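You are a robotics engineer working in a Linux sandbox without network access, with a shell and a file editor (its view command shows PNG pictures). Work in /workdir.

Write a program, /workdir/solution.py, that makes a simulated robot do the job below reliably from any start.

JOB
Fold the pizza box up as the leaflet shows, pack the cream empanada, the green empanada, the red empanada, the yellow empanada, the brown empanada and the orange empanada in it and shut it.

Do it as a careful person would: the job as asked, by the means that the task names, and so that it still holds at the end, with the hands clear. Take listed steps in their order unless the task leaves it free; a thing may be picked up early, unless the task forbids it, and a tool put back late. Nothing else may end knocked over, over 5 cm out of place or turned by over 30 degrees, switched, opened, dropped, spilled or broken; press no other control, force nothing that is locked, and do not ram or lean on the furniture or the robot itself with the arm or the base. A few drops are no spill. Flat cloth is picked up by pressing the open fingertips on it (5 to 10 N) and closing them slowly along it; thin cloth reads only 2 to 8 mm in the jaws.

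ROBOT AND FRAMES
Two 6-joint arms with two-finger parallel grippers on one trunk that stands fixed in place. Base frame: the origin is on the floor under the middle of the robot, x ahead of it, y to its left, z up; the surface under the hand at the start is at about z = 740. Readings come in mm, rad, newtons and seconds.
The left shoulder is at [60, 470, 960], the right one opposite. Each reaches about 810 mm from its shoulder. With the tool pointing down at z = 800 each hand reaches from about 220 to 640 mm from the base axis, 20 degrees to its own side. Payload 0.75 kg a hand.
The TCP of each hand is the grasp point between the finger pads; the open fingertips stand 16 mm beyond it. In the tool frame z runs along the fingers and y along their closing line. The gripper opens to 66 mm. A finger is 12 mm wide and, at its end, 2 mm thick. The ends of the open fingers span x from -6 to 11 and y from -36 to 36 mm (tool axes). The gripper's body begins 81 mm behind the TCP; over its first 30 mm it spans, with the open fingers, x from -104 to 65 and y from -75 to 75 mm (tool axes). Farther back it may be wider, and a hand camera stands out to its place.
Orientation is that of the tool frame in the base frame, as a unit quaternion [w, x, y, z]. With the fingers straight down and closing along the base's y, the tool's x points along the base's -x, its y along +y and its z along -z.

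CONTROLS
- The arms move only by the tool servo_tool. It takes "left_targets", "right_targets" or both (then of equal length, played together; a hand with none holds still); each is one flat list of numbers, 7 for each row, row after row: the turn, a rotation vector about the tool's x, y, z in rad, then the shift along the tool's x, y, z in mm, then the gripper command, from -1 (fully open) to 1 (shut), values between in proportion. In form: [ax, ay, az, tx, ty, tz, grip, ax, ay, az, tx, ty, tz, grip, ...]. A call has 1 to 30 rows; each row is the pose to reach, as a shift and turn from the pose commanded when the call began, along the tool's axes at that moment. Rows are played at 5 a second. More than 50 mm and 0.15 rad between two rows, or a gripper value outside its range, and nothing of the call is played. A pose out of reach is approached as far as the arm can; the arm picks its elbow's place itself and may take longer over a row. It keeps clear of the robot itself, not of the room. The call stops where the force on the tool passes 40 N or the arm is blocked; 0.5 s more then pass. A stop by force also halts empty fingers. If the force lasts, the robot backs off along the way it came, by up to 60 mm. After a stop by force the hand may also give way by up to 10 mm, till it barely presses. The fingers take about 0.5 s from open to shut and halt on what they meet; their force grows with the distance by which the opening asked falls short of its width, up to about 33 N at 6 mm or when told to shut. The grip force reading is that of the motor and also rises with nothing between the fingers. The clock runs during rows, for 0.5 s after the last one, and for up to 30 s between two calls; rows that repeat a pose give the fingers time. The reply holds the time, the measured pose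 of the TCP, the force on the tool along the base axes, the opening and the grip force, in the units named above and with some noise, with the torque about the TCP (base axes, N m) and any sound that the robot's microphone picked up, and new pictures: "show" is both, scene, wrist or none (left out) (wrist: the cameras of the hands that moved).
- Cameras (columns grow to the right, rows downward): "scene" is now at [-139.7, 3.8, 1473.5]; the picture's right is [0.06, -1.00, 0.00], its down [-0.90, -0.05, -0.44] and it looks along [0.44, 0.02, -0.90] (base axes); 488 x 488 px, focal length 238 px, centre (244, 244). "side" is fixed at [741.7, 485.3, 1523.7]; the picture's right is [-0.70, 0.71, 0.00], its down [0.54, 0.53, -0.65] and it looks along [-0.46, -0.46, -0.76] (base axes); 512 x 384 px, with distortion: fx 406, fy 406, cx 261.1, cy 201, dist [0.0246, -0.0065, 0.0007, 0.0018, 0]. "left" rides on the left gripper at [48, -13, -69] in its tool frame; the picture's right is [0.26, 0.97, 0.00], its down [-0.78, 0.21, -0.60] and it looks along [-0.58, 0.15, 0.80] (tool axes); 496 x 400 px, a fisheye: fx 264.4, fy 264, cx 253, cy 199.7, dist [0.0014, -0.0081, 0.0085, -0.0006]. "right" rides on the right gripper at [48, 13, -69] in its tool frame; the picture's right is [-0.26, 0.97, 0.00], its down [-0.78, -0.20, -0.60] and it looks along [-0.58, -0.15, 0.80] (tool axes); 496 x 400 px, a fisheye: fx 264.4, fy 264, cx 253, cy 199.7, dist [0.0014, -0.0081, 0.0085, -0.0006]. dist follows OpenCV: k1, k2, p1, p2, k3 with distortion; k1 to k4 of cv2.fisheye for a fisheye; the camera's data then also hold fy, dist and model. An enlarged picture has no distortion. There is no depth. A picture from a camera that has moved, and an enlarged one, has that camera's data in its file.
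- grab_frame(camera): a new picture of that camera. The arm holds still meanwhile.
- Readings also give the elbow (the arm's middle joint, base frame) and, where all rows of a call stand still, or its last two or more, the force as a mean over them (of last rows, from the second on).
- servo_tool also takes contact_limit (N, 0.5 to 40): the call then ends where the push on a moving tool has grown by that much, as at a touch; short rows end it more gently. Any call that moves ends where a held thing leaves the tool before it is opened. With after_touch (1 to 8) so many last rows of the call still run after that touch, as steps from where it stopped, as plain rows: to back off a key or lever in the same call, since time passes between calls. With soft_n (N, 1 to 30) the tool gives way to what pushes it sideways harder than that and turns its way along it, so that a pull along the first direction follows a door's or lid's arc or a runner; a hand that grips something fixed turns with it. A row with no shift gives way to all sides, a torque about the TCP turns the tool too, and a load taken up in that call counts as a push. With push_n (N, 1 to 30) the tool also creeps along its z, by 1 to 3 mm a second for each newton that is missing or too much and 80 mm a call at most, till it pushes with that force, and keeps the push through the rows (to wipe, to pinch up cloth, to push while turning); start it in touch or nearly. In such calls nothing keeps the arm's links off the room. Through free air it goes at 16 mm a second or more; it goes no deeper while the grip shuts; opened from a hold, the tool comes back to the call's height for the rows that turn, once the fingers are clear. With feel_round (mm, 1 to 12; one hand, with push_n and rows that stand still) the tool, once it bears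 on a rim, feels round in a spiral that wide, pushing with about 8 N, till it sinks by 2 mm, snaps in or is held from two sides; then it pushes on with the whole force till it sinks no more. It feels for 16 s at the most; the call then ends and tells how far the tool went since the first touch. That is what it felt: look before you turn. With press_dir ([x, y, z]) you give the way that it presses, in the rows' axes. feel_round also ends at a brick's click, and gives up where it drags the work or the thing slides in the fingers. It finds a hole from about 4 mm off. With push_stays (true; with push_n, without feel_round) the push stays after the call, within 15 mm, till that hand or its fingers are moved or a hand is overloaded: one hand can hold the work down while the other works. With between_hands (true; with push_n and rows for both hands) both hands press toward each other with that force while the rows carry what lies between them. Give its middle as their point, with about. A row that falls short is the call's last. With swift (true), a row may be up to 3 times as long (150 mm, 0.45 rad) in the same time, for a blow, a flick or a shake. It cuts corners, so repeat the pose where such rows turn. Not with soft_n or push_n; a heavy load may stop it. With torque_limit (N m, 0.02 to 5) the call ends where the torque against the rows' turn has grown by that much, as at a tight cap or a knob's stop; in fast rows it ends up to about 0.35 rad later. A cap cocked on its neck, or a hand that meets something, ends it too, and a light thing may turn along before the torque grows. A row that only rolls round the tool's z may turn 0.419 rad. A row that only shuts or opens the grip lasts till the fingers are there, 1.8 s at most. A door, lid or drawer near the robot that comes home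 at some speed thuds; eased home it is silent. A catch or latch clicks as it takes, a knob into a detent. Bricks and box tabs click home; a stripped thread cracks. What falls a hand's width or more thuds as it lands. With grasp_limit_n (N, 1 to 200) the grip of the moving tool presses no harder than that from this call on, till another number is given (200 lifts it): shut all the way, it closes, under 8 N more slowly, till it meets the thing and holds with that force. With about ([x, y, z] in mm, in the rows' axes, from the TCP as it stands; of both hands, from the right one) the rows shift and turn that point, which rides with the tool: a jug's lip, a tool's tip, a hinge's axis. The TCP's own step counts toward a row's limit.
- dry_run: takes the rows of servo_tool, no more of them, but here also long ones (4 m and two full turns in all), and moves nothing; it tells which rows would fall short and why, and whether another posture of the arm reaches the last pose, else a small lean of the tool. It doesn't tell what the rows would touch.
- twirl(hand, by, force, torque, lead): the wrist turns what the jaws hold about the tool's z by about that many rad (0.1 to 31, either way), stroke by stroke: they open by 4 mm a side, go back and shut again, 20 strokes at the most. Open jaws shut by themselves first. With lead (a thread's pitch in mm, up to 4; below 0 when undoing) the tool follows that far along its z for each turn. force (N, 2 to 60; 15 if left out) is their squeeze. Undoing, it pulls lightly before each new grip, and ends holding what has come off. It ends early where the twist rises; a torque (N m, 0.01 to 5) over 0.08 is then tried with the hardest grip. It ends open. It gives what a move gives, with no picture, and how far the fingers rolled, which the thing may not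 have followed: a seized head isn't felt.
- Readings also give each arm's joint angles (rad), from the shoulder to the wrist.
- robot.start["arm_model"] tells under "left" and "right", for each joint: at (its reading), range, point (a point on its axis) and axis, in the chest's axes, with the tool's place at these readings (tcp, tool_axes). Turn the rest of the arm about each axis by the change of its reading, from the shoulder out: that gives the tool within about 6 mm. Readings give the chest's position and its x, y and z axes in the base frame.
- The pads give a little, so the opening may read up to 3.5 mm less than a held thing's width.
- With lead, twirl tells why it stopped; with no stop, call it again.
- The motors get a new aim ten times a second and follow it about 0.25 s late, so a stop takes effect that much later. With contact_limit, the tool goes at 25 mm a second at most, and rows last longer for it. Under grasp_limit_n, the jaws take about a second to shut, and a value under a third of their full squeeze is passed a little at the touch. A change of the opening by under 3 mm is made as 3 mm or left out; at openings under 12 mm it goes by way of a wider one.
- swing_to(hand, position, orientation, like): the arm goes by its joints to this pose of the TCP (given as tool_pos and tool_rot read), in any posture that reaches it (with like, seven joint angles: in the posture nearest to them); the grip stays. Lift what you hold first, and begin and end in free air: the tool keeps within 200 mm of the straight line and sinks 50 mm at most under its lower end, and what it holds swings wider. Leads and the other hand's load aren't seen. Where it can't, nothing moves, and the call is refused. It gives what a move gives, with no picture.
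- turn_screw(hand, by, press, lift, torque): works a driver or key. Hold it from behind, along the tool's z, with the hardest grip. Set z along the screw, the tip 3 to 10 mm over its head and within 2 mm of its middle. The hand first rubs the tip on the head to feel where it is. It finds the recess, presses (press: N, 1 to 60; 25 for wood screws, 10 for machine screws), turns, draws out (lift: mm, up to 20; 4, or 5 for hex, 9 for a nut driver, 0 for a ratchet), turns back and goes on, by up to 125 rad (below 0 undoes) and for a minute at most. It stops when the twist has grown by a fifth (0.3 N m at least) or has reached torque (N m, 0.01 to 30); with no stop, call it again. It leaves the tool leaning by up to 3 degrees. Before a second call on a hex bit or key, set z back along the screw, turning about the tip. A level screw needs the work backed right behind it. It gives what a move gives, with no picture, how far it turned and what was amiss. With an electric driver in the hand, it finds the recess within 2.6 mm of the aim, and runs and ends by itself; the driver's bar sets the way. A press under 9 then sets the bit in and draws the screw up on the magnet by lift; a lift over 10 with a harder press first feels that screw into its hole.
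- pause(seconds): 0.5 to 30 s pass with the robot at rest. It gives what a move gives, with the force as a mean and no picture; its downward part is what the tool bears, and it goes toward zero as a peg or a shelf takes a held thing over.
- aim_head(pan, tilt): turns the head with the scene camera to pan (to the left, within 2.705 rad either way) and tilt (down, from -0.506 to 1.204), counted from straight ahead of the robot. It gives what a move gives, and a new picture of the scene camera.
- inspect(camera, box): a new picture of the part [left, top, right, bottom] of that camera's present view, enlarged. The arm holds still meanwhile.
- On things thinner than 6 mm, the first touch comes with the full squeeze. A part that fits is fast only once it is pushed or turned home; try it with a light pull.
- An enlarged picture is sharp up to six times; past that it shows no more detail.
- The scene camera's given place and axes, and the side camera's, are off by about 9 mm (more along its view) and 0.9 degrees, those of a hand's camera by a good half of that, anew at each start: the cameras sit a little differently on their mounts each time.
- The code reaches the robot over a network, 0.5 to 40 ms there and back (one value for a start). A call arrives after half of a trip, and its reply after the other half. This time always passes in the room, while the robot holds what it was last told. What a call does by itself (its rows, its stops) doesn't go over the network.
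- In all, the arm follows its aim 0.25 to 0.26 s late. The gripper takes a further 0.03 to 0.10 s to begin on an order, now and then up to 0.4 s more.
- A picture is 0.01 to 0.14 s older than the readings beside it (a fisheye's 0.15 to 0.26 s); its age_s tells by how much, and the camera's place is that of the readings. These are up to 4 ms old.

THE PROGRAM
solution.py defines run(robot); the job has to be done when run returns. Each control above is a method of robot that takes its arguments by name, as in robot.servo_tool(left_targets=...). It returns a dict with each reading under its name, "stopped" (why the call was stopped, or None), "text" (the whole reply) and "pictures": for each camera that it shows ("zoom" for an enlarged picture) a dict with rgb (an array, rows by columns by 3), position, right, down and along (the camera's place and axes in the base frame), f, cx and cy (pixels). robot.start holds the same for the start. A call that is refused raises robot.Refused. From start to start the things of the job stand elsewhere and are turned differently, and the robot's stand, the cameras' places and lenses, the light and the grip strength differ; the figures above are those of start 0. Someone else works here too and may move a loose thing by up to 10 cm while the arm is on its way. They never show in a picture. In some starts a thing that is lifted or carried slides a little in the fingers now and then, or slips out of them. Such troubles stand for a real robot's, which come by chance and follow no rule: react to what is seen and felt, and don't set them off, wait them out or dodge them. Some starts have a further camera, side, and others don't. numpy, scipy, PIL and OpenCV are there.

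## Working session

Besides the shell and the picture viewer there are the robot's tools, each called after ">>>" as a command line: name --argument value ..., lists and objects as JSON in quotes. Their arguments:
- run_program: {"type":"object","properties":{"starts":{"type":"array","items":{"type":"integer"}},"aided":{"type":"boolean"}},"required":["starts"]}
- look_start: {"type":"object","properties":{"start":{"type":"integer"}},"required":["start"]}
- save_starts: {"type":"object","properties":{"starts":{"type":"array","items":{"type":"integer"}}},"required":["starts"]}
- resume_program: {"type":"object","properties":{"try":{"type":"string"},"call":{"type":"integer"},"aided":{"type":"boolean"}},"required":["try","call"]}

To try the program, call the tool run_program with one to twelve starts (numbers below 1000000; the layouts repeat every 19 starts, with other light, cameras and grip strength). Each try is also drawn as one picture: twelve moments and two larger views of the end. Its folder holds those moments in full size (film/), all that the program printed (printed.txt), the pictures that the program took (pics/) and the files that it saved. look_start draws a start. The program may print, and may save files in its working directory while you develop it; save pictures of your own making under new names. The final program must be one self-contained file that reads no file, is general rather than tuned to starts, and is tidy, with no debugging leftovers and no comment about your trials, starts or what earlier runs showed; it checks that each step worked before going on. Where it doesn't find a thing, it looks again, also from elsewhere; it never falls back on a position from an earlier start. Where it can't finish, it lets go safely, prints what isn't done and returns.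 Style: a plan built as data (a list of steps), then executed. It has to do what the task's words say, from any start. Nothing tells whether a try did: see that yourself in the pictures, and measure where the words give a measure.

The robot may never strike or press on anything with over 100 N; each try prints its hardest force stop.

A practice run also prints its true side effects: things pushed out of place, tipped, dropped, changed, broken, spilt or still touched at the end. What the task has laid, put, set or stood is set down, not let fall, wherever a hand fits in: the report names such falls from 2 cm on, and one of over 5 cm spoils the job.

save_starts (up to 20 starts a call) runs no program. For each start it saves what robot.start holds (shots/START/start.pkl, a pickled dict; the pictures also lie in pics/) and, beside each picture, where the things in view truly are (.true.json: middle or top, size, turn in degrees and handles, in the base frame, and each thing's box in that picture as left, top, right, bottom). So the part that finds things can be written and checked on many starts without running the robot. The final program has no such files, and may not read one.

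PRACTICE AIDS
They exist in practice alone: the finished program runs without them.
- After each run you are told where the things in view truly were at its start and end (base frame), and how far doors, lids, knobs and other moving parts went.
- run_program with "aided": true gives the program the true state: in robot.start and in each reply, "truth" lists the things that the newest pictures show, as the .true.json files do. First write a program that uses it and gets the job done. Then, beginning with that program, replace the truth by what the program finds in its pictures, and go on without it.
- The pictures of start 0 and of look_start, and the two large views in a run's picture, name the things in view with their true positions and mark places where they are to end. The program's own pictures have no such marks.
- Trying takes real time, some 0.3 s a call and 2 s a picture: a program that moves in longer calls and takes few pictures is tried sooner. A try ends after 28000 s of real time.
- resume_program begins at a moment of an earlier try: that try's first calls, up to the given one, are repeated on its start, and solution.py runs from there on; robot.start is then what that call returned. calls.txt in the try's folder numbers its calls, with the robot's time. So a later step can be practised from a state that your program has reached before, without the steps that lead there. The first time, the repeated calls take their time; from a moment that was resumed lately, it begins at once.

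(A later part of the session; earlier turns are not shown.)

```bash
    for arm in rig.arms:
        arm.park()
    finish(box)  # DEV
E
cat > dev/hooks.py <<'E'

# ---- development hooks
import pickle, os, time, sys, traceback
np.set_printoptions(precision=1, suppress=True, linewidth=220)
TRUE = {'far side': 'left side', 'near side': 'right side', 'far wing': 'left lid wing', 'near wing': 'right lid wing', 'flap': 'lid flap', 'front': 'front wall', 'top': 'wall top', 'inner': 'inner wall', 'back': 'back wall', 'lid': 'lid',
        'far front ear': 'left front ear', 'near front ear': 'right front ear', 'far back ear': 'left back ear', 'near back ear': 'right back ear'}
LOG, T0, TRACE, FALLBACK, LIMIT, RIG, BOX, TROUBLES = open('log.txt', 'w'), time.time(), (), False, 5000, None, None, []
_print = print
def log(*a):
    if a[0] == 'TROUBLE': TROUBLES.append('%s:%s' % (STEP, str(a[1])[:40]))
    _print(RIG and RIG.n, *a, file=LOG, flush=True)
def print(*a): log(*a); _print(str(a[0])[:90])
class Enough(BaseException): pass
def short(k): return ''.join(w[0] for w in k.split()) if ' ' in k else k
_init, _call = Rig.__init__, Rig.call
def _note(s, r):
    s.n += 1
    if s.n:
        for l in r['text'].split('\n'):
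            if not l.startswith(('time:', 'left_', 'right_', 'chest', 'head pan', 'right joints allow', 'left joints allow', 'stops so far', 'a new picture')) and 'right_tool_pos' in r and l.strip(): log('   !', l[:150])
    for t in r.get('truth') or []: s.truth[t['name']] = dict(t, n=s.n)
    if r.get('truth'): s.things = r['truth']
    for k, p in (r.get('pictures') or {}).items(): p['file'] = '%03d_%s' % (s.n, k)
    return r
def _rig_init(s, robot):
    global RIG
    if 'arm_model' not in robot.start: robot.start['arm_model'] = pickle.load(open('/workdir/shots/0/start.pkl', 'rb'))['arm_model']
    RIG = s; s.n = -1; s.truth = {}; s.things = []; _note(s, robot.start); _init(s, robot)
Rig.__init__ = _rig_init
def _timed_call(s, tool, **k):
    if time.time() - T0 > LIMIT: raise Enough('time')
    try: return _note(s, _call(s, tool, **k))
    except s.robot.Refused as e: s.n += 1; log('   ! refused', tool, str(e)[:200]); raise
Rig.call = _timed_call
def truesite():
    b = RIG.truth['pizza box']; return Site(vec(*b['centre'][:2], 743), rz(b['yaw'] - 180))
def trueangle(name, age=3):
    t = RIG.truth.get('pizza box ' + TRUE[name])
    if t and t['n'] >= RIG.n - age: return t['now']
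    t = RIG.truth.get('pizza box lid')
    if name == 'back' and t and t['n'] >= RIG.n - age:
        c = truesite().local(vec(*t['centre'])) - FRONT
        return min(np.arange(-4, 100, 1.), key=lambda b: norm(on_panel({'back': b, 'lid': t['now']}, 'lid', -256.5, -1.5) - c[1:]))
def brief(keys=TRUE, age=3):
    b = RIG.truth.get('pizza box')
    if b is None: return ''
    out = '[%d %d %d t%d%s]' % (*b['centre'][:2], b['yaw'] % 360 - 180, b['tilt'], '' if b['n'] >= RIG.n - age else "'")
    for k in keys:
        a, t = trueangle(k, age), RIG.truth.get('pizza box ' + TRUE[k])
        if a is not None and abs(a) > 2: out += ' %s=%.0f' % (short(k), a)
        elif a is None and t and abs(t['now']) > 2: out += " %s=%.0f'" % (short(k), t['now'])
    return out
def nearest(p):
    es = [t for t in RIG.things if t['name'] == 'empanada']
    if not es: return ''
    t = min(es, key=lambda t: norm(vec(*t['centre']) - p)); return 'true-%s yaw %.0f tilt %.0f' % (vec(*t['centre']) - p, t['yaw'] % 360, t['tilt'])
def _rec(k): return (k.view.camera['file'], k.view.p, k.view.R, k.c, k.B, k.angles)
_fit, _measure, _track, _look, _go, _arrange = Box.fit, Box.measure, Box.track, Box.look, Arm.go, arrange
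RECS = open('recs.pkl', 'wb')
def fit(s, view, c, B, pivot, spread, count=1200):
    k = s.lastfit = _fit(s, view, c, B, pivot, spread, count)
    pickle.dump(('fit', RIG.n, _rec(k), (c, B, pivot, spread, count), dict(s.angles), dict(s.doubts), RIG.truth.get('pizza box'), {n: trueangle(n) for n in TRUE if n != 'back'}), RECS); return k
def measure(s, *ks, **o):
    d = dict(s.doubts); _measure(s, *ks, **o); T = {n: trueangle(n) for n in d}
    if d:
        pickle.dump(('measure', RIG.n, [_rec(k) for k in ks], d, T, dict(s.angles)), RECS); RECS.flush()
        log('   measure', *['%s %.0f/%s' % (short(n), s.angles[n], '?' if T[n] is None else '%.0f%s' % (T[n], ' BAD' * int(abs(T[n] - s.angles[n]) > 7 and n not in ('top', 'inner')))) for n in d])
    for n in d:
        if FALLBACK and T[n] is not None and abs(T[n] - s.angles[n]) > 7 and n not in ('top', 'inner'): s.angles[n] = T[n]
def track(s, *a, **k):
    r = _track(s, *a, **k); e = ''
    if RIG.truth.get('pizza box', {}).get('n') == RIG.n: e = '%s %.1f' % ((s.site.origin - truesite().origin)[:2], bearing((truesite().axes.T @ s.site.axes)[:, 0]))
    log('   track %.2f' % s.lastfit.match(), 'WEAK' * (not r), np.round(s.site.origin[:2]), '%.0f' % bearing(s.site.axes[:, 0]), 'err', e); return r
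def look(s, arm, *a, **k):
    r = _look(s, arm, *a, **k); log('   look', arm.name, '%.2f' % s.lastfit.match(), 'WEAK' * (not r), arm.error[:3], np.degrees(arm.error[3:])); return r
def go(s, *a, **k):
    r = _go(s, *a, **k); f = sys._getframe(1); name = f.f_code.co_name
    if any(t in STEP for t in TRACE) and ARRANGED and name not in ('travel', 'touch'):
        RIG.call('inspect', camera='scene', box=TRACEBOX); site = BOX.site_for(s).sub(FRONT)
        keys = ('front', 'top', 'inner', 'far front ear', 'near front ear', 'far side', 'near side') if 'roll' in STEP else ('top', 'back', 'lid', 'flap', 'far wing', 'near wing')
        log('      >', name, s.name[0], np.round(site.local(s.now().tip(1 if s.name == 'left' or 'roll' not in STEP else -1))), 'w%.0f g%.0f F%s' % (s.now().w, s.grip(), np.round(s.force())), brief(keys, 0), 'STOP' * bool(r))
    return r
def arrange(box, needs):
    global ARRANGED
    ARRANGED = False; _arrange(box, needs); ARRANGED = True; _box(box)
    here = vec(*box.site.origin[:2], bearing(box.site.axes[:, 0]))[None]; log('arranged', here[0], 'strain %.1f crowd %.1f' % (strain(box, here, needs[0])[0], crowding(box, here)[0]))
def _box(box):
    global TRACEBOX
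    u = View(box.head.picture, box.head.shift, box.head.Q).pixels(box.site.world((0, 70, 30) if 'roll' in STEP else (0, -60, 60))); h = 42 if 'roll' in STEP else 70; TRACEBOX = [int(v) for v in (*u - h, *u + h)]
Box.fit, Box.measure, Box.track, Box.look, Arm.go = fit, measure, track, look, go
def _plain(v):
    if isinstance(v, (Pose, Site, Table)): return ('#', type(v).__name__, {k: _plain(x) for k, x in vars(v).items()})
    if isinstance(v, (list, tuple)): return type(v)(_plain(x) for x in v)
    if isinstance(v, dict): return {k: _plain(x) for k, x in v.items()}
    return v
def _back(v):
    if isinstance(v, tuple) and len(v) == 3 and isinstance(v[0], str) and v[0] == '#':
        o = object.__new__(globals()[v[1]]); vars(o).update(_back(v[2])); return o
    if isinstance(v, (list, tuple)): return type(v)(_back(x) for x in v)
    if isinstance(v, dict): return {k: _back(x) for k, x in v.items()}
    return v
STEP, ARRANGED, RESUME = '', True, None
def begin(box, step, attempt):
    global STEP, BOX, ARRANGED
    STEP, BOX, ARRANGED = step.name, box, True; _box(box)
    pickle.dump([_plain({k: v for k, v in vars(o).items() if k not in ('rig', 'head', 'lastfit', 'robot', 'arms', 'left', 'right', 'last')}) for o in (RIG, RIG.left, RIG.right, box, box.head)], open(f'state_{RIG.n}.pkl', 'wb'))
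    log('STEP', step.name, attempt or '', 'sim %.0f real %.0f' % (RIG.last['time'], time.time() - T0), brief(age=9999))
_box_init = Box.__init__
def _box_start(s, rig):
    if not RESUME: return _box_init(s, rig)
    s.rig, s.head = rig, object.__new__(Head); s.head.rig = rig
    for o, p in zip((rig, rig.left, rig.right, s, s.head), pickle.load(open('/workdir/runs/%s/state_%d.pkl' % RESUME, 'rb'))): vars(o).update(_back(p))
Box.__init__ = _box_start
def finish(box):
    box.head.zoom(box.site.world((0, -30, 30)), 200); log('END sim %.0f real %.0f' % (RIG.last['time'], time.time() - T0), brief())
def only(*keys): PLAN[:] = [s for k in keys for s in PLAN if k in s.name]
def between(a, b=None):
    names = [s.name for s in PLAN]; i = lambda k: next(j for j, n in enumerate(names) if k in n); PLAN[:] = PLAN[i(a):b and i(b) + 1]
def setup(robot): pass
_run = run
def run(robot):
    setup(robot)
    try: _run(robot)
    except Enough as e: log('ENOUGH', e); _print('enough at', STEP)
    except Exception: log(traceback.format_exc()); _print('CRASH', traceback.format_exc()[-300:])
    _print(len(TROUBLES), 'troubles')
E
cat > dev/u1.py <<'E'
FALLBACK=True; LIMIT=900
between('find','near side')
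E
sh dev/mk.sh dev/u1.py; python3 -m pyflakes solution.py 2>&1 | head
cat > tmp/a.py <<'E'
exec(open('/workdir/dev/off.py').read())
for f in ('c_box','d_fold','e_lock','f_pack','g_plan'): exec(open(f'/workdir/src/{f}.py').read())
S=surveys(); ims=[]; F=pickle.load(open('/workdir/tmp/fix.pkl','rb'))
class R_: start=start(0)
rig=Rig(R_)
def drag(box,to): box.site=Site(vec(*to,743),box.site.axes); out.append('D(%d,%d)'%tuple(to))
def swivel(box,wall,yaw): box.site=Site(box.site.origin,rz(yaw)); out.append('S%s%d'%(wall[0],yaw))
for n,s in list(S.items())[int(sys.argv[1])::2]:
    Q,t=F[n]; w=View(s['scene'],t,Q); b=s['truth']['pizza box']; t0=time.time()
    box=object.__new__(Box); box.rig=rig; box.site=Site(vec(*b['centre'][:2],743),rz(b['yaw']-180)); box.angles=dict.fromkeys(PANELS,0); T=box.table=Table(w,box.site.origin); out=[]
    g=grid(np.arange(900,100,-3.5),np.arange(600,-1100,-3.5),741); im=w.sample(w.rgb,g).copy(); im[np.abs(T.room(g))<4.9]=(255,0,0)
    for i,st in enumerate(PLAN):
        if not st.need: continue
        k=len(out)
        try: arrange(box,[l.need for l in PLAN[i:] if l.need])
        except Stuck: out.append('STUCK')
        here=vec(*box.site.origin[:2],bearing(box.site.axes[:,0]))[None]; x=strain(box,here,st.need)[0]+crowding(box,here)[0]
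        if len(out)>k: out[k]='%d:'%i+out[k]
        if x>3: out.append('[%d:%.0f]'%(i,x))
        if st.act is fold: box.angles[st.arguments[0]]=st.arguments[1]+5
        if st.act is turn_in: box.angles[st.arguments[1]]=st.arguments[2]+8
        if st.act is roll_over: box.angles.update({name: 90 for name in PANELS if name in ('top', 'inner') or 'front' in name or 'side' in name})
        if st.act is tip_tray: box.angles['back']=14
        if st.act is raise_back: box.angles.update(back=33,lid=10)
    sh=s['truth']['baking sheet']; ss=Site(vec(*sh['centre']),rz(sh['yaw']))
    es=[e for e in s['truth'].values() if e['name']=='empanada']; es.sort(key=lambda t:(round(ss.local(vec(*t['centre']))[1]/77),-ss.local(vec(*t['centre']))[0]))
    for c,e in zip(COLOURS,es):
        p=vec(*e['centre'][:2],750); pl=plan_carry(box,p,e['yaw'],SLOTS[c]); tag=''
        if not pl: pl=plan_carry(box,p,e['yaw'],HAND_OVER); tag='+'
        out.append('NONE' if not pl else '%s%.0f%s'%(pl[0].name[0],np.degrees(np.arccos(-pl[2][2,2])),tag))
    print(n,*out,'%.0fs'%(time.time()-t0)); ims.append(im)
montage(ims,3,'/workdir/tmp/m%s.png'%sys.argv[1])
E
(python3 tmp/a.py 0 > tmp/o0 2>&1 & python3 tmp/a.py 1 > tmp/o1 2>&1; wait); cat tmp/o0 tmp/o1
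```

```text
python3.13: No module named pyflakes
/workdir/tmp/a.py:30: RuntimeWarning: invalid value encountered in arccos
  out.append('NONE' if not pl else '%s%.0f%s'%(pl[0].name[0],np.degrees(np.arccos(-pl[2][2,2])),tag))
19 1:D(388,-300) 2:D(412,-252) 6:D(388,-260) 9:Sf0 D(364,-212) 13:D(436,-140) 17:D(348,-36) l30 l10 l20 l0 lnan l0 5s
21 9:D(364,-212) 13:D(428,-180) 17:D(332,-140) [17:4] r20 r31 l20+ l30 l20 l20 5s
23 2:D(404,-204) 6:D(364,-220) 13:D(444,-164) 17:D(356,-36) l30 l10 l20 l0 l10 l0 4s
25 2:Sf0 D(420,-308) 9:D(364,-212) 13:D(444,-164) 17:D(356,-148) [17:4] l21+ r20 l20+ r30 l30 l20 6s
27 1:D(452,-404) 9:D(340,-316) [9:4] 12:D(444,-340) 15:Sf0 D(356,-292) [15:4] [17:10] r10 NONE r0 r20 r0 rnan 5s
29 1:D(364,-372) 2:Sf0 D(404,-276) 6:D(380,-268) 9:D(348,-220) 13:D(436,-260) 15:D(388,-164) 17:D(356,-124) [17:3] l10+ l20+ l10+ l31 l20 l21 7s
32 2:D(396,-276) 6:D(364,-276) 9:Sf0 D(348,-220) 13:D(396,-356) 15:D(348,-180) 17:Sf8 D(300,-132) NONE NONE NONE l30 r20 NONE 6s
37 4:D(412,-300) 9:Sf0 D(348,-220) 13:D(444,-212) 15:D(356,-180) [17:5] l30+ l30+ NONE l30+ r12 r0 7s
20 7:Sf0 9:D(364,-212) 13:D(436,-140) 17:D(348,-44) l30 l10 l20 l0 l0 l0 5s
22 1:D(436,-340) 9:Sf4 D(372,-212) 12:D(420,-196) 17:D(340,-36) l21 l10 l20 l20 l20 NONE 5s
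24 6:Sn0 D(428,-332) 9:D(372,-212) 13:D(436,-140) 17:Sn4 D(340,-60) l31 l20 l21 l10 l0 l12 5s
26 1:D(436,-340) 9:Sf4 D(372,-212) 13:D(420,-180) 17:D(340,-124) [17:3] l10+ l10+ l10+ l21 l21 l21 6s
28 2:Sf0 D(404,-276) 9:D(364,-212) 13:D(436,-140) 17:D(348,-36) l21 l10 l20 l0 l0 l0 5s
30 1:D(372,-204) 2:D(396,-204) 5:D(372,-228) 13:D(436,-108) 17:D(364,-36) NONE l12 l20 l10 l0 l0 5s
33 1:D(436,-324) 9:Sf0 D(324,-252) 12:D(436,-244) 15:D(332,-220) [17:6] r21 NONE r0 r30 r0 r20 6s
```

```bash
cd /workdir; ls; wc src/*.py dev/*.py; cat src/a_arm.py
```

```text
__pycache__
dev
old
pics
runs
shots
solution.py
src
start0
tmp
   292   1667  13573 src/a_arm.py
   274   2132  15905 src/b_see.py
   235   1537  12124 src/c_box.py
   265   1725  13462 src/d_fold.py
   212   1179  10325 src/d_lock.py
   297   1605  13483 src/e_lock.py
    88    649   4971 src/f_pack.py
    60    392   3119 src/g_plan.py
    40    137   2432 dev/cal.py
   163   1520  10385 dev/core.py
    25     49   1134 dev/e1.py
    16     51   1060 dev/e10.py
    16     51   1076 dev/e11.py
    23     64   1702 dev/e12.py
    21     58   1470 dev/e13.py
    22     45    953 dev/e2.py
    25     53   1286 dev/e3.py
    31     73   1361 dev/e4.py
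    33     81   1528 dev/e5.py
    23     56   1215 dev/e6.py
    22     74   1251 dev/e7.py
    27     48   1142 dev/e8.py
     9     29    500 dev/e9.py
    49    186   3012 dev/fit.py
    24     79   1297 dev/fitlib.py
    18     79   1268 dev/fits.py
     7     20    346 dev/fits2.py
   126   1163   8399 dev/hooks.py
    18     40    650 dev/kin.py
    96    878   5644 dev/lib0.py
    19     73   1034 dev/m.py
    29    186   2195 dev/off.py
    14     38    919 dev/p1.py
    22     65   1603 dev/p2.py
     8     26    728 dev/p3.py
    19     49   1277 dev/p4.py
    25     63   1587 dev/p5.py
    32     73   1794 dev/p6.py
     6      7    178 dev/p7.py
    95    354   5639 dev/prim.py
    24     62   1548 dev/s1.py
   126   1581  10327 dev/see.py
    18     76   1079 dev/t1.py
     4      9    205 dev/t10.py
     7     27    593 dev/t11.py
    17     64   1432 dev/t12.py
    26     81   1920 dev/t13.py
    30     94   2248 dev/t14.py
    17     56   1198 dev/t15.py
    33    126   2287 dev/t2.py
    26     57   1133 dev/t3.py
    54    193   3062 dev/t4.py
     8     14    395 dev/t5.py
    28     97   1408 dev/t6.py
    14     50    860 dev/t7.py
    24     70   1272 dev/t8.py
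    20     68   1834 dev/t9.py
    12     34    858 dev/top.py
     2      4     53 dev/u1.py
  3316  19417 186739 total
import collections
import functools
import itertools
import re

import cv2
import numpy as np
from scipy.ndimage import distance_transform_edt, map_coordinates
from scipy.spatial.transform import Rotation

# ---------------------------------------------------------------- geometry (mm, degrees)

X, Y, Z = np.eye(3)
DOWN = np.diag([-1., 1., -1.])
TIP = np.array([5.4, 0, 16])
OPEN = 66
TABLE = 740
CARD = 3


class Stuck(Exception):
    """A step that could not be done."""


def vec(*v): return np.array(v, float)
def norm(v, axis=-1): return np.linalg.norm(v, axis=axis)
def unit(v): return np.asarray(v, float) / norm(v)
def sind(d): return np.sin(np.radians(d))
def cosd(d): return np.cos(np.radians(d))
def bearing(v): return np.degrees(np.arctan2(v[1], v[0]))
def wrap(d): return (d + 180) % 360 - 180
def expr(v): return Rotation.from_rotvec(np.asarray(v, float)).as_matrix()
def logr(R): return Rotation.from_matrix(R).as_rotvec()
def turn(axis, d): return expr(unit(axis) * np.radians(d))
def rx(d): return turn(X, d)
def ry(d): return turn(Y, d)
def rz(d): return turn(Z, d)
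def floats(v): return [float(x) for x in v]
def first(items): return items[0]
def last(items): return items[-1]


class Pose:
    """Place and turn of the TCP, the opening, the opening to ask for, and the wrench the hand is to exert."""

    def __init__(self, p, R, w, load=np.zeros(6), jaw=None):
        self.p, self.R, self.w, self.load = np.array(p, float), R, w, load
        self.jaw = w if jaw is None else jaw

    def tip(self, finger=0):
        return self.p + self.R @ (TIP + Y * finger * self.w / 2)

    def clears_platform(self):
        x, _, z = (self.p + BODY @ self.R.T).T
        return ((x > PLATFORM_X) | (z > PLATFORM_Z)).all()

    def moved(self, shift):
        return Pose(self.p + shift, self.R, self.w, self.load, self.jaw)

    def blend(self, other, t):
        def mix(a, b): return a + (b - a) * t
        return Pose(mix(self.p, other.p), self.R @ expr(logr(self.R.T @ other.R) * t), mix(self.w, other.w),
                    mix(self.load, other.load), mix(self.jaw, other.jaw))


class Site:
    """A level frame in which a hand's poses are given; tilt makes up for the error in that hand's reading."""

    def __init__(self, origin=np.zeros(3), axes=np.eye(3), tilt=np.eye(3)):
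        self.origin, self.axes, self.tilt = origin, axes, tilt

    def sub(self, at, way=0):
        return Site(self.world(at), self.axes @ rz(way), self.tilt)

    def world(self, at):
        return self.origin + self.axes @ np.asarray(at, float)

    def local(self, point):
        return (point - self.origin) @ self.axes

    def pose(self, at, R, w, finger=0, force=(0, 0, 0), moment=(0, 0, 0), jaw=None):
        """The pose that has one fingertip (or, for finger 0, the middle between the tips) at a place."""
        R = self.tilt @ self.axes @ R
        lever, force = R @ (TIP + Y * finger * w / 2), self.axes @ force
        load = np.r_[force, np.cross(lever / 1000, force) + self.axes @ moment]
        return Pose(self.world(at) - lever, R, w, load, jaw)


ROOM = Site()

# ---------------------------------------------------------------- arms

JOINTS = [0, 1, 3, 4, 5, 6]
SPRING = vec(68, 330, 190, 70, 80, 25)              # N m per rad
STICK = vec(3.7, 11.3, 9.5, 5, 3, 8) / 1000         # rad that a joint lags by its friction
SAG = vec(0, 36, 20, 50, 45, 0) / 1000              # rad per metre of lever under the hand's weight

BODY = np.array([(x, y, z) for z in (-81, -111) for x, y in ((-104, 0), (65, 0), (0, 75), (0, -75))])
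PLATFORM_X, PLATFORM_Z = 185, 865
PARK = {'left': vec(330, 400, 1030), 'right': vec(300, -620, 1050)}


class Arm:
    """One arm. Its orders lead the wanted poses by what the soft joints will give."""

    def __init__(self, rig, name):
        self.rig, self.name = rig, name
        model, chest = rig.arm_model[name], np.array(rig.last['chest position'])
        self.axes = [unit(model['axis'][j]) for j in JOINTS]
        self.points = [chest + model['point'][j] for j in JOINTS]
        self.rest, self.limits = np.array(model['at'])[JOINTS], np.array(model['range'])[JOINTS]
        self.tcp, self.frame = chest + model['tcp'], Rotation.from_matrix(np.array(model['tool_axes']).T).as_matrix()
        self.lag, self.lead, self.stick = np.zeros(6), np.zeros(6), 1
        self.mount, self.mount_merit = np.zeros(3), -1
        self.error, self.errors = np.zeros(6), []
        self.goal = self.now()
        self.sync()

    def read(self, key): return self.rig.last[f'{self.name}_{key}']
    def joints(self): return np.array(self.read('joint angles'))[JOINTS]
    def force(self): return np.array(self.read('wrist_force'))
    def grip(self): return self.read('finger_force')

    def now(self):
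        w, x, y, z = self.read('tool_rot')
        return Pose(self.read('tool_pos'), Rotation.from_quat([x, y, z, w]).as_matrix(), self.read('width'))

    def view(self):
        self.rig.call('pause', seconds=.6)
        picture = self.rig.call('grab_frame', camera=self.name)['pictures'][self.name]
        if self.mount_merit < .42 and self.now().w > OPEN - 3:
            self.mount, self.mount_merit = max((self.mount, self.mount_merit), mount_error(View(picture), self.now()), key=last)
        return View(picture, self.now().R @ self.mount)

    def note_error(self, error):
        self.error = error
        self.errors.append((self.goal, error))

    def likely_error(self):
        """The shift and turn by which this hand's reading was off in poses like the present one."""
        weights = [.02 + np.exp(-2 * norm(logr(pose.R.T @ self.goal.R)) ** 2 - (norm(pose.p - self.goal.p) / 200) ** 2)
                   for pose, _ in self.errors]
        return np.average([error for _, error in self.errors], 0, weights) if weights else self.error

    def sync(self):
        now = self.now()
        self.order = Pose(now.p + self.lead[:3] * 1000, expr(self.lead[3:]) @ now.R, now.w, jaw=self.goal.jaw)

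    def forward(self, q):
        R, t, joints = np.eye(3), np.zeros(3), []
        for axis, point, angle in zip(self.axes, self.points, q - self.rest):
            a, p = R @ axis, R @ point + t
            Q = expr(a * angle)
            R, t = Q @ R, Q @ (t - p) + p
            joints.append((a, p))
        tcp, (axes, points) = R @ self.tcp + t, np.moveaxis(joints, 1, 0)
        return tcp, R @ self.frame, np.c_[np.cross(axes, tcp - points) / 1000, axes].T

    def solve(self, pose, q):
        for _ in range(25):
            p, R, J = self.forward(q)
            error = np.r_[(pose.p - p) / 1000, logr(pose.R @ R.T)]
            if np.abs(error).max() < 5e-5:
                break
            step = J.T @ np.linalg.solve(J @ J.T + 1e-6 * np.eye(6), error)
            q = q + step * min(1, .4 / np.abs(step).max())
        return q, J, np.abs(error).max() < 1e-3

    def ease(self, poses):
        """How far (rad) the joints stay from their ends along these poses, and the posture for the first."""
        q = vec(np.radians(bearing(poses[0].p - self.points[0])), .3, 1.4, 0, 1.4, 0)
        q[5] = np.radians(bearing(self.forward(q)[1].T @ poses[0].R[:, 0]))
        path = []
        for pose in poses:
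            q, _, reached = self.solve(pose, q)
            if not reached:
                return -9, None
            path.append(q)
        path = np.array(path)
        path[:, 5] -= 2 * np.pi * np.round((path[:, 5].max() + path[:, 5].min()) / 4 / np.pi)
        return min((path - self.limits[:, 0]).min(), (self.limits[:, 1] - path).min(), np.abs(path[:, 4]).min()), path[0]

    def travel(self, pose, posture=None):
        """Goes to a pose in free air, over all that stands on the table and with the wrist wound as in this posture."""
        posture, here = self.ease([pose])[1] if posture is None else posture, self.goal
        if posture is None:
            raise Stuck(f'the {self.name} hand does not reach that far')
        if np.abs(posture - self.joints())[[3, 5]].max() > 1.2 or norm(pose.p - here.p) > 130:
            start, end = (Pose((*at.p[:2], max(at.p[2], self.rig.overhead)), at.R, OPEN) for at in (here, pose))
            if start.p[2] > here.p[2] + 10:
                self.go(start, step=45, free=True)
            x, y, z, w = Rotation.from_matrix(end.R).as_quat()
            self.rig.call('swing_to', hand=self.name, position=floats(end.p), orientation=floats((w, x, y, z)),
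                          like=floats(np.insert(posture, 2, 0)))
            self.order = self.goal = Pose(end.p, end.R, self.goal.w, jaw=self.goal.jaw)
            self.lag, self.stick = np.zeros(6), 1
        self.go(pose, step=40, free=True, grasp_limit_n=200)

    def park(self):
        if norm(self.goal.p - PARK[self.name]) > 30:
            self.travel(Pose(PARK[self.name], DOWN, OPEN))

    def withdraw(self):
        """Lets go and backs out along the fingers from wherever the hand is."""
        now, self.stick = self.now(), 1
        if now.p[2] < self.rig.overhead - 10:
            w = min(now.w + 14, OPEN)
            self.go(Pose(now.p, now.R, w), Pose(now.p - 80 * now.R[:, 2], now.R, w), step=12, rows=3, free=True)

    def follow(self, poses):
        """The Jacobian and the joints' lag at each of these poses."""
        (q, J, _), lag = self.solve(self.goal, self.joints()), self.lag
        states = [(J, lag)]
        for pose in poses:
            after, J, _ = self.solve(pose, q)
            lag, q = np.clip(lag + (after - q) / .002, -1, 1), after
            states.append((J, lag))
        return states

    def rub(self, *poses):
        """The force that the joints' friction adds to the reading: now, or after these poses."""
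        J, lag = self.follow(poses)[-1]
        return -np.linalg.solve(J.T, SPRING * STICK * self.stick * lag)[:3]

    def go(self, *way, step=30., turn_step=5., rows=1, jaw_step=25., free=False, carrying=False, **options):
        """Moves through the poses; free says that the hand ends in free air. Returns why it stopped, if it did."""
        poses = []
        for a, b in zip((self.goal, *way), way):
            n = int(np.ceil(max(rows, norm(b.p - a.p) / step, np.degrees(norm(logr(a.R.T @ b.R))) / turn_step,
                                abs(b.jaw - a.jaw) / jaw_step, norm(b.load - a.load) / 10)))
            poses += [a.blend(b, (i + 1) / n) for i in range(n)]
        orders, before = [], self.order
        for pose, (J, self.lag) in zip(poses, self.follow(poses)[1:]):
            self.lead = J @ (STICK * self.stick * self.lag + SAG * J[2] + J.T @ pose.load / SPRING)
            order = Pose(pose.p + self.lead[:3] * 1000, expr(self.lead[3:]) @ pose.R, pose.w, jaw=pose.jaw)
            n = 1 + int(max(norm(order.p - before.p) / 48, norm(logr(before.R.T @ order.R)) / .145))
            orders += [(before.blend(order, (i + 1) / n), pose) for i in range(n)]
            before = order
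        while orders:
            part, base = orders[:30], self.order
            flat = [v for o, _ in part for v in (*logr(base.R.T @ o.R), *(o.p - base.p) @ base.R, np.clip(1 - o.jaw / 33, -1, 1))]
            reply = self.rig.call('servo_tool', **{self.name + '_targets': floats(flat)}, **options)
            row = re.search(r'stopped in row (\d+)', reply['text'])
            played = int(row[1]) if row else len(part)
            (self.order, self.goal), orders = part[played - 1], orders[played:]
            if 'commanded pose is now the measured' in reply['text'] or 'out of reach' in reply['text']:
                now = self.now()
                self.lead, self.goal = np.zeros(6), Pose(now.p, now.R, now.w, jaw=self.goal.jaw)
                self.sync()
                return reply['stopped'] or 'out of reach'
            if reply['stopped'] and (carrying or 'held thing' not in reply['text']):
                return reply['stopped']
        if free:
            self.sync()
        return None

    def touch(self, pose, depth=30):
        """Lowers the hand from this pose till it no longer follows; returns the pose at the height where it rests."""
        light = Pose(pose.p, pose.R, pose.w, jaw=pose.jaw)
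        self.go(light)
        for down in range(5, depth + 6, 5):
            before = self.now().p[2]
            if self.go(light.moved(-Z * down), rows=2) or (before - self.now().p[2] < 2 and self.force()[2] > 5):
                return pose.moved(Z * (self.now().p[2] - pose.p[2]))
        raise Stuck('the fingers met nothing')

    def bear(self, pose, rounds=5):
        """Goes to a loaded pose and corrects the load till the reading shows its downward force."""
        wanted, scale = -pose.load[2], .85
        for _ in range(rounds):
            if self.go(Pose(pose.p, pose.R, pose.w, pose.load * scale, pose.jaw), rows=2, carrying=True):
                return False
            missing = min(wanted - self.force()[2], 37 - norm(self.force()))
            if missing < 2.5:
                return True
            scale += min(missing, 12) / wanted
        return False


class Rig:
    def __init__(self, robot):
        self.robot, self.last, self.arm_model = robot, robot.start, robot.start['arm_model']
        self.arms = self.left, self.right = Arm(self, 'left'), Arm(self, 'right')
        self.clicks, self.overhead = 0, TABLE + 150

    def call(self, tool, **arguments):
        reply = getattr(self.robot, tool)(**arguments)
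        if 'right_tool_pos' in reply:
            self.last = reply
        self.clicks += sum(line.count('click') for line in reply['text'].splitlines() if line.startswith('heard'))
        return reply
```

```bash
cd /workdir; cat src/b_see.py
```

```text
# ---------------------------------------------------------------- the blank: origin on its floor, y toward the front wall

# name: parent, a point of the crease, the way out from the crease, outline
PANELS = {
    'floor': (None, None, None, [(-101.4, -106.6), (101.4, -106.6), (101.4, 106.6), (-101.4, 106.6)]),
    'front': ('floor', (0, 106.6), 90, [(102, 106.6), (102, 154.7), (-102, 154.7), (-102, 106.6)]),
    'top': ('front', (0, 154.7), 90, [(99, 154.7), (99, 161.4), (-99, 161.4), (-99, 154.7)]),
    'inner': ('top', (0, 161.4), 90, [(99, 161.4), (96.5, 207.3), (-96.5, 207.3), (-99, 161.4)]),
    'back': ('floor', (0, -106.6), -90, [(102, -106.6), (102, -155), (-102, -155), (-102, -106.6)]),
    'lid': ('back', (0, -155), -90, [(97, -155), (97, -358), (-97, -358), (-97, -155)]),
    'flap': ('lid', (0, -358), -90, [(92.5, -358), (81, -398), (-81, -398), (-92.5, -358)]),
}
for _side, _e in (('far', 1), ('near', -1)):
    for _name, _parent, _point, _way, _outline in (
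            ('side', 'floor', (101.4, 0), 90 - 90 * _e, [(101.4, 103.1), (149, 103.1), (149, -103.1), (101.4, -103.1)]),
            ('front ear', _side + ' side', (0, 103.1), 90, [(105, 103.1), (105, 163), (138, 163), (148, 142), (148, 103.1)]),
            ('back ear', _side + ' side', (0, -103.1), -90, [(105, -103.1), (105, -158), (138, -158), (148, -139), (148, -103.1)]),
            ('wing', 'lid', (97, 0), 90 - 90 * _e, [(97, -161), (114, -171), (137, -204), (137, -337), (97, -351)])):
        PANELS[f'{_side} {_name}'] = (_parent, (_point[0] * _e, _point[1]), _way, [(x * _e, y) for x, y in _outline])


def panel_frames(angles):
    """The turn and shift that take each panel from the flat blank to its folded place."""
    frames = {'floor': (np.eye(3), np.zeros(3))}
    for name, (parent, point, way, _) in PANELS.items():
        if parent:
            (R, t), Q, p = frames[parent], turn(rz(way) @ -Y, angles.get(name, 0)), vec(*point, -CARD / 2)
            frames[name] = (R @ Q, R @ (p - Q @ p) + t)
    return frames


def lineage(name):
    return [name] + lineage(PANELS[name][0]) if name else []


def blank_pieces():
    """The creases, cut edges and slots in short pieces: the panel of each, the one across it, its middle and its run."""
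    lines = [('floor', 'floor', (37.5 * e, 100), (74.5 * e, 100)) for e in (1, -1)]
    for name, (parent, _, _, outline) in PANELS.items():
        if parent:
            lines.append((parent, name, outline[-1], outline[0]))
            for a, b in zip(outline, outline[1:]):
                middle = (vec(*a) + b) / 2
                if not any(p == name and abs((middle - q) @ rz(way)[:2, 0]) < .1 for p, q, way, _ in PANELS.values()):
                    lines.append((name, name, a, b))
    pieces = []
    for owner, other, a, b in lines:
        a, b = vec(*a, -CARD / 2), vec(*b, -CARD / 2)
        n = int(round(norm(b - a) / 12))
        pieces += [(owner, other, a + (b - a) * (i + .5) / n, (b - a) / n) for i in range(n)]
    return (np.array(column) for column in zip(*pieces))


OWNERS, OTHERS, MIDDLES, RUNS = blank_pieces()


def folded_pieces(frames):
    R, t = (np.array([frames[name][k] for name in OWNERS]) for k in (0, 1))
    return np.einsum('nij,nj->ni', R, MIDDLES) + t, np.einsum('nij,nj->ni', R, RUNS)


def hidden(points, eye, frames):
    """Which of the pieces lie behind another panel."""
    result = np.zeros(len(points), bool)
    for name, (R, t) in frames.items():
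        a, e = ((p - t) @ R + Z * CARD / 2 for p in (points, eye))
        k = a[:, 2] / (a[:, 2] - e[2] + 1e-9)
        outline = np.array(PANELS[name][3])
        run, to = np.roll(outline, -1, 0) - outline, (a + (e - a) * k[:, None])[:, None, :2] - outline
        side = run[:, 0] * to[..., 1] - run[:, 1] * to[..., 0]
        result |= (k * norm(e - a) > 2) & (k < 1) & ((side > 0).all(1) | (side < 0).all(1)) & (OWNERS != name) & (OTHERS != name)
    return result


# ---------------------------------------------------------------- pictures

WAYS = 16


def blurred(image, width):
    return cv2.GaussianBlur(image, (0, 0), width)


def disc(size):
    return cv2.getStructuringElement(cv2.MORPH_ELLIPSE, (size, size))


class View:
    """A picture whose camera's given place is put right by a turn and a shift."""

    def __init__(self, picture, shift=np.zeros(3), Q=np.eye(3)):
        self.camera, self.rgb = picture, np.ascontiguousarray(picture['rgb'])
        self.R = Q @ Rotation.from_matrix(np.array([picture[k] for k in ('right', 'down', 'along')]).T).as_matrix()
        self.p = Q @ picture['position'] + shift
        self.log = np.log(self.rgb.astype(np.float32) + 16)

    def pixels(self, points):
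        camera = self.camera
        x, y, z = np.moveaxis((points - self.p) @ self.R, -1, 0)
        if camera.get('model') == 'fisheye':
            r = np.hypot(x, y) + 1e-9
            t = np.arctan2(r, z)
            k = t * np.polyval([*camera['dist'][::-1], 1], np.minimum(t * t, 2)) / r
        else:
            k = 1 / np.maximum(z, 1)
        return np.stack([camera['cx'] + camera['f'] * x * k, camera['cy'] + camera.get('fy', camera['f']) * y * k], -1) - .5

    def sample(self, image, points):
        """What the image shows at these points of the room."""
        return cv2.remap(image, self.pixels(points).astype(np.float32), None, cv2.INTER_LINEAR)

    def lit(self):
        """Where the picture is not covered by the black robot."""
        light = blurred(self.rgb.max(2), 1)
        return cv2.morphologyEx((light > .42 * np.percentile(light, 70)).astype(np.float32), cv2.MORPH_CLOSE, disc(9))

    def tones(self):
        """How much lighter, redder and yellower than the table each pixel is."""
        tones = self.log @ np.array([(1 / 3, 1 / 3, 1 / 3), (1, -1, 0), (.5, .5, -1)], np.float32).T
        return tones - np.median(tones[(tones[..., 2] > np.percentile(tones[..., 2], 90) / 2) & (self.lit > 0)], 0)

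    def lines(self):
        """How much each pixel looks like an edge or a crease: by tolerance (1, 2, 4, 8 and 16 pixels) and direction."""
        grey, tint = self.log.mean(2), self.log[..., 0] - self.log[..., 2]
        steps = [np.gradient(blurred(image, width) - blurred(image, 3.5)) for image, width in ((grey * 3.5, .9), (tint * 4, 1.3))]
        dips = [[np.gradient(g) for g in np.gradient(blurred(grey, width) * width ** 2 * gain)] for width, gain in ((1.1, 7), (2.6, 3))]
        responses, (v, u) = [], np.mgrid[-12:13, -12:13]
        for way in np.arange(WAYS) * 180 / WAYS:
            s, c = cosd(way), -sind(way)
            kernel = np.exp(-(u * s - v * c) ** 2 / 60 - (u * c + v * s) ** 2 / .5)
            across = [s * dv + c * du for dv, du in steps] + [s * s * h[0][0] + 2 * s * c * h[0][1] + c * c * h[1][1] for h in dips]
            a, b, fine, wide = (cv2.filter2D(image.astype(np.float32), -1, kernel / kernel.sum()) for image in across)
            responses.append(np.maximum(np.abs(a) + np.abs(b), np.maximum(fine, wide)) ** 2)
        maps = [np.array(responses) / (blurred(cv2.dilate(np.max(responses, 0), disc(9)), 2) + .045 ** 2)]
        for size in (3, 3, 5, 9, 17):
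            maps.append([blurred(cv2.dilate(np.minimum(image, 1), disc(size)), size / 5) for image in maps[-1]])
        return np.maximum(np.array(maps[1:]), .3 * (1 - self.lit))


def mount_error(view, pose):
    """How far the hand camera sits from its given place (tool axes), from the outline of the fingertips."""
    corners = np.array([(14.8, 9.5, -4), (10.5, .3, 15.6), (.3, 0, 16), (-3.5, 0, -4)]) + Y * pose.w / 2
    edges = np.array([np.linspace(a, b, 8)[1:-1] for a, b in zip(corners, corners[1:])])
    edges = pose.p + np.concatenate([edges, edges * (1, -1, 1)]) @ pose.R.T
    at = view.pixels(edges)
    out = (at[:, -1] - at[:, 0])[:, ::-1] * (1, -1)
    within = np.repeat(view.pixels(pose.p + np.array([(6, e * (pose.w / 2 + 1), 6) for e in (1, -1)]) @ pose.R.T), 3, 0)
    out *= (np.sign(((at.mean(1) - within) * out).sum(1)) / norm(out))[:, None]
    best = np.zeros(3)
    for span, count, blur in ((20, 33, 2), (2.5, 21, .8)):
        grey = cv2.GaussianBlur(view.rgb.mean(2).astype(np.float32), (0, 0), blur)
        shifts = best + np.stack(np.meshgrid(*[np.linspace(-span, span, count)] * 3), -1).reshape(-1, 3)
        at = view.pixels(edges - (shifts @ pose.R.T)[:, None, None])
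        inside, outside = (map_coordinates(grey, np.moveaxis(at + e * blur * out[:, None], -1, 0)[::-1], order=1) for e in (-1, 1))
        scores = np.sqrt(np.maximum(outside - inside, 0) / np.percentile(grey, 65)).mean(2)
        best, worst_edge = shifts[scores.mean(1).argmax()], scores[scores.mean(1).argmax()].min()
    return best, worst_edge


class Sketch:
    """The lines of the blank that one camera would see, were the blank at c with the axes B."""

    def __init__(self, view, c, B, angles, without=()):
        frames, eye = panel_frames(angles), (view.p - c) @ B
        middle, run = folded_pieces(frames)
        at, ahead = (view.pixels(c + p @ B.T) for p in (middle, middle + run))
        wanted = np.isin(OWNERS, [name for name in PANELS if not set(lineage(name)) & set(without)])
        self.seen = wanted & ~hidden(middle, eye, frames) & ((at > 4) & (at < vec(*view.lit.shape[::-1]) - 5)).all(1)
        self.view, self.c, self.B, self.angles, self.middle = view, c, B, angles, middle[self.seen]
        self.points, at, along = c + self.middle @ B.T, at[self.seen], (ahead - at)[self.seen]
        self.way = np.round(bearing(along.T) / 180 * WAYS).astype(int) % WAYS
        self.normal = along[:, ::-1] * (-1, 1) / norm(along)[:, None]
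        self.scale = np.maximum(view.camera['f'] / norm(self.middle - eye), .7)
        to = at[:, None] - at
        alike = (np.abs(self.normal @ self.normal.T) > .95) * np.exp(-((to * self.normal).sum(2) / self.scale / 4) ** 2)
        crowd = (alike * np.maximum(1 - np.abs((to * along).sum(2)) / norm(along) ** 2, 0)).sum(0)
        self.weight = np.minimum(norm(along) / self.scale / 12, 1) / crowd

    def read(self, at, tolerance):
        level = np.clip(np.round(np.log2(tolerance * self.scale)).astype(int), 0, 4)
        u, v = np.moveaxis(np.clip(np.round(at).astype(int), 0, np.array(self.view.lit.shape[::-1]) - 1), -1, 0)
        return self.view.lines[level, self.way, v, u]

    def merit(self):
        return self.weight @ (self.read(self.view.pixels(self.points), 1.2) - .33)

    def match(self):
        weight = self.weight * self.view.sample(self.view.lit, self.points[None])[0]
        return weight @ self.read(self.view.pixels(self.points), 1.2) / (weight.sum() + 3)

    def align(self, pivot, loose, sigma, spent, tries, tolerances):
        """Draws the most promising of the tried changes to the picture's lines; returns the one that ends best."""
        bends = np.array([(folded_pieces(panel_frames({**self.angles, name: self.angles.get(name, 0) + 1}))[0][self.seen]
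                           - self.middle) @ self.B.T for name in loose]).reshape(len(loose), *self.points.shape)

        def pixels(changes):
            Q = Rotation.from_rotvec(changes[:, 3:6], degrees=True).as_matrix()
            return self.view.pixels((self.points - pivot + np.tensordot(changes[:, 6:], bends, 1)) @ Q.transpose(0, 2, 1)
                                    + pivot + changes[:, None, :3])

        def merit(changes, tolerance):
            return self.read(pixels(changes), tolerance) @ self.weight - .4 * (((changes + spent) / sigma) ** 2).sum(1)
        J = ((pixels(np.eye(len(sigma))) - self.view.pixels(self.points)) * self.normal).sum(2) / self.scale
        tries = tries[np.argsort(-np.concatenate([merit(part, tolerances[0]) for part in np.array_split(tries, 8)]))[:40]]
        for tolerance in np.repeat(tolerances, 3):
            at = pixels(tries)
            low, middle, high = (self.read(at + self.normal * (e * tolerance * self.scale)[:, None], tolerance) ** 2 for e in (-1.3, 0, 1.3))
            weight = self.weight * (low + middle + high) / (low + middle + high + .3) / (tolerance ** 2 + 2)
            H = (J * weight[:, None]) @ J.T + np.diag(sigma ** -2.)
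            pull = (weight * 1.6 * tolerance * (high - low) / (low + middle + high + .01)) @ J.T - (tries + spent) / sigma ** 2
            tries = tries + np.linalg.solve(H, pull[..., None])[..., 0]
        return tries[merit(tries, tolerances[-1]).argmax()]


def fit_blank(view, c, B, angles, pivot, spread, loose, without=(), count=1200):
    """Moves and folds the model till it matches the picture.

    spread is the doubt in the pose (three shifts, three turns about the pivot), loose that in single creases."""
    sigma = vec(*spread, *loose.values())
    spent, tries = 0 * sigma, np.random.default_rng(0).normal(size=(count, len(sigma))) * sigma
    for tolerances in ((10, 5, 2.5, 1.2)[spread[0] < 8:], (2.5, 1.2)):
        change = Sketch(view, c, B, angles, without).align(pivot, loose, sigma, spent, tries, tolerances)
        spent, tries, Q = spent + change, tries[:16] / np.maximum(sigma, 4), expr(np.radians(change[3:6]))
        c, B = pivot + Q @ (c - pivot) + change[:3], Q @ B
        angles = {**angles, **{name: angles.get(name, 0) + more for name, more in zip(loose, change[6:])}}
    return Sketch(view, c, B, angles, without)


def grid(xs, ys, z):
    return np.stack(np.meshgrid(xs, ys, [z], indexing='ij'), -1)[:, :, 0].astype(float)


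COLOURS = {'cream': (.21, -.09, -.09), 'green': (-.2, -.25, .21), 'red': (-.33, .57, .05),
           'yellow': (.02, -.06, .43), 'brown': (-.36, .19, .19), 'orange': (-.2, .25, .56)}


def spot(view, colour, near, within):
    """The best half moon of this colour about a place: how well it fits, its middle and the way of its straight edge."""
    span = np.arange(-within - 48, within + 49, 2)
    places = grid(near[0] + span, near[1] + span, TABLE + 10)
    alike = np.exp(-(((view.sample(view.tones, places) - COLOURS[colour]) * (.35, 1, 1)) ** 2).sum(2) / .035).astype(np.float32)
    best = (-1, near, 0)
    for way in range(0, 360, 5):
        u, v, _ = np.moveaxis(grid(*[np.arange(-48, 49, 2)] * 2, 0) @ rz(way), -1, 0)
        depth = np.minimum(v + 20.5, 38.5 - np.hypot(u, v + 17))
        inside, ring = np.clip(depth, 0, 2), np.clip(4 - np.abs(depth + 4), 0, 2)
        scores = cv2.matchTemplate(alike, (inside / inside.sum() - ring / ring.sum()).astype(np.float32), cv2.TM_CCORR)
        if scores.max() > best[0]:
            best = (scores.max(), places[24:, 24:][np.unravel_index(scores.argmax(), scores.shape)], way)
    return best


class Table:
    """A map of the bare table top."""

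    CORNER, CELL, NEAR_STRIP = vec(0, -1200), 5, 290

    def __init__(self, view, known):
        places = grid(np.arange(0, 1000, self.CELL), np.arange(-1200, 700, self.CELL), TABLE)
        tones, on_card = view.sample(blurred(view.tones, .7) + 9, places), norm(places - known) < 90
        light, red, yellow = np.moveaxis(tones - np.median(tones[on_card], 0), -1, 0)
        wood = (light > -.3) & (np.abs(red - .3 * yellow + .04) < .1) & (np.abs(yellow) < .2)
        parts = cv2.connectedComponents(cv2.morphologyEx(cv2.medianBlur(wood.astype(np.uint8), 5), cv2.MORPH_OPEN, disc(21)))[1]
        bare = (cv2.dilate((parts == np.bincount(parts[on_card]).argmax()).astype(np.uint8), disc(5)) > 0) & (wood | (parts > 0))
        self.maps = [self.CELL * (distance_transform_edt(part) - distance_transform_edt(~part))
                     for part in (bare, bare | (places[..., 0] < self.NEAR_STRIP))]

    def room(self, points, overhang=False):
        """How far these points are from other things and from the table's edges, but for the near one if they may overhang."""
        return map_coordinates(self.maps[overhang], np.moveaxis((points[..., :2] - self.CORNER) / self.CELL, -1, 0), order=1, mode='nearest')
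```

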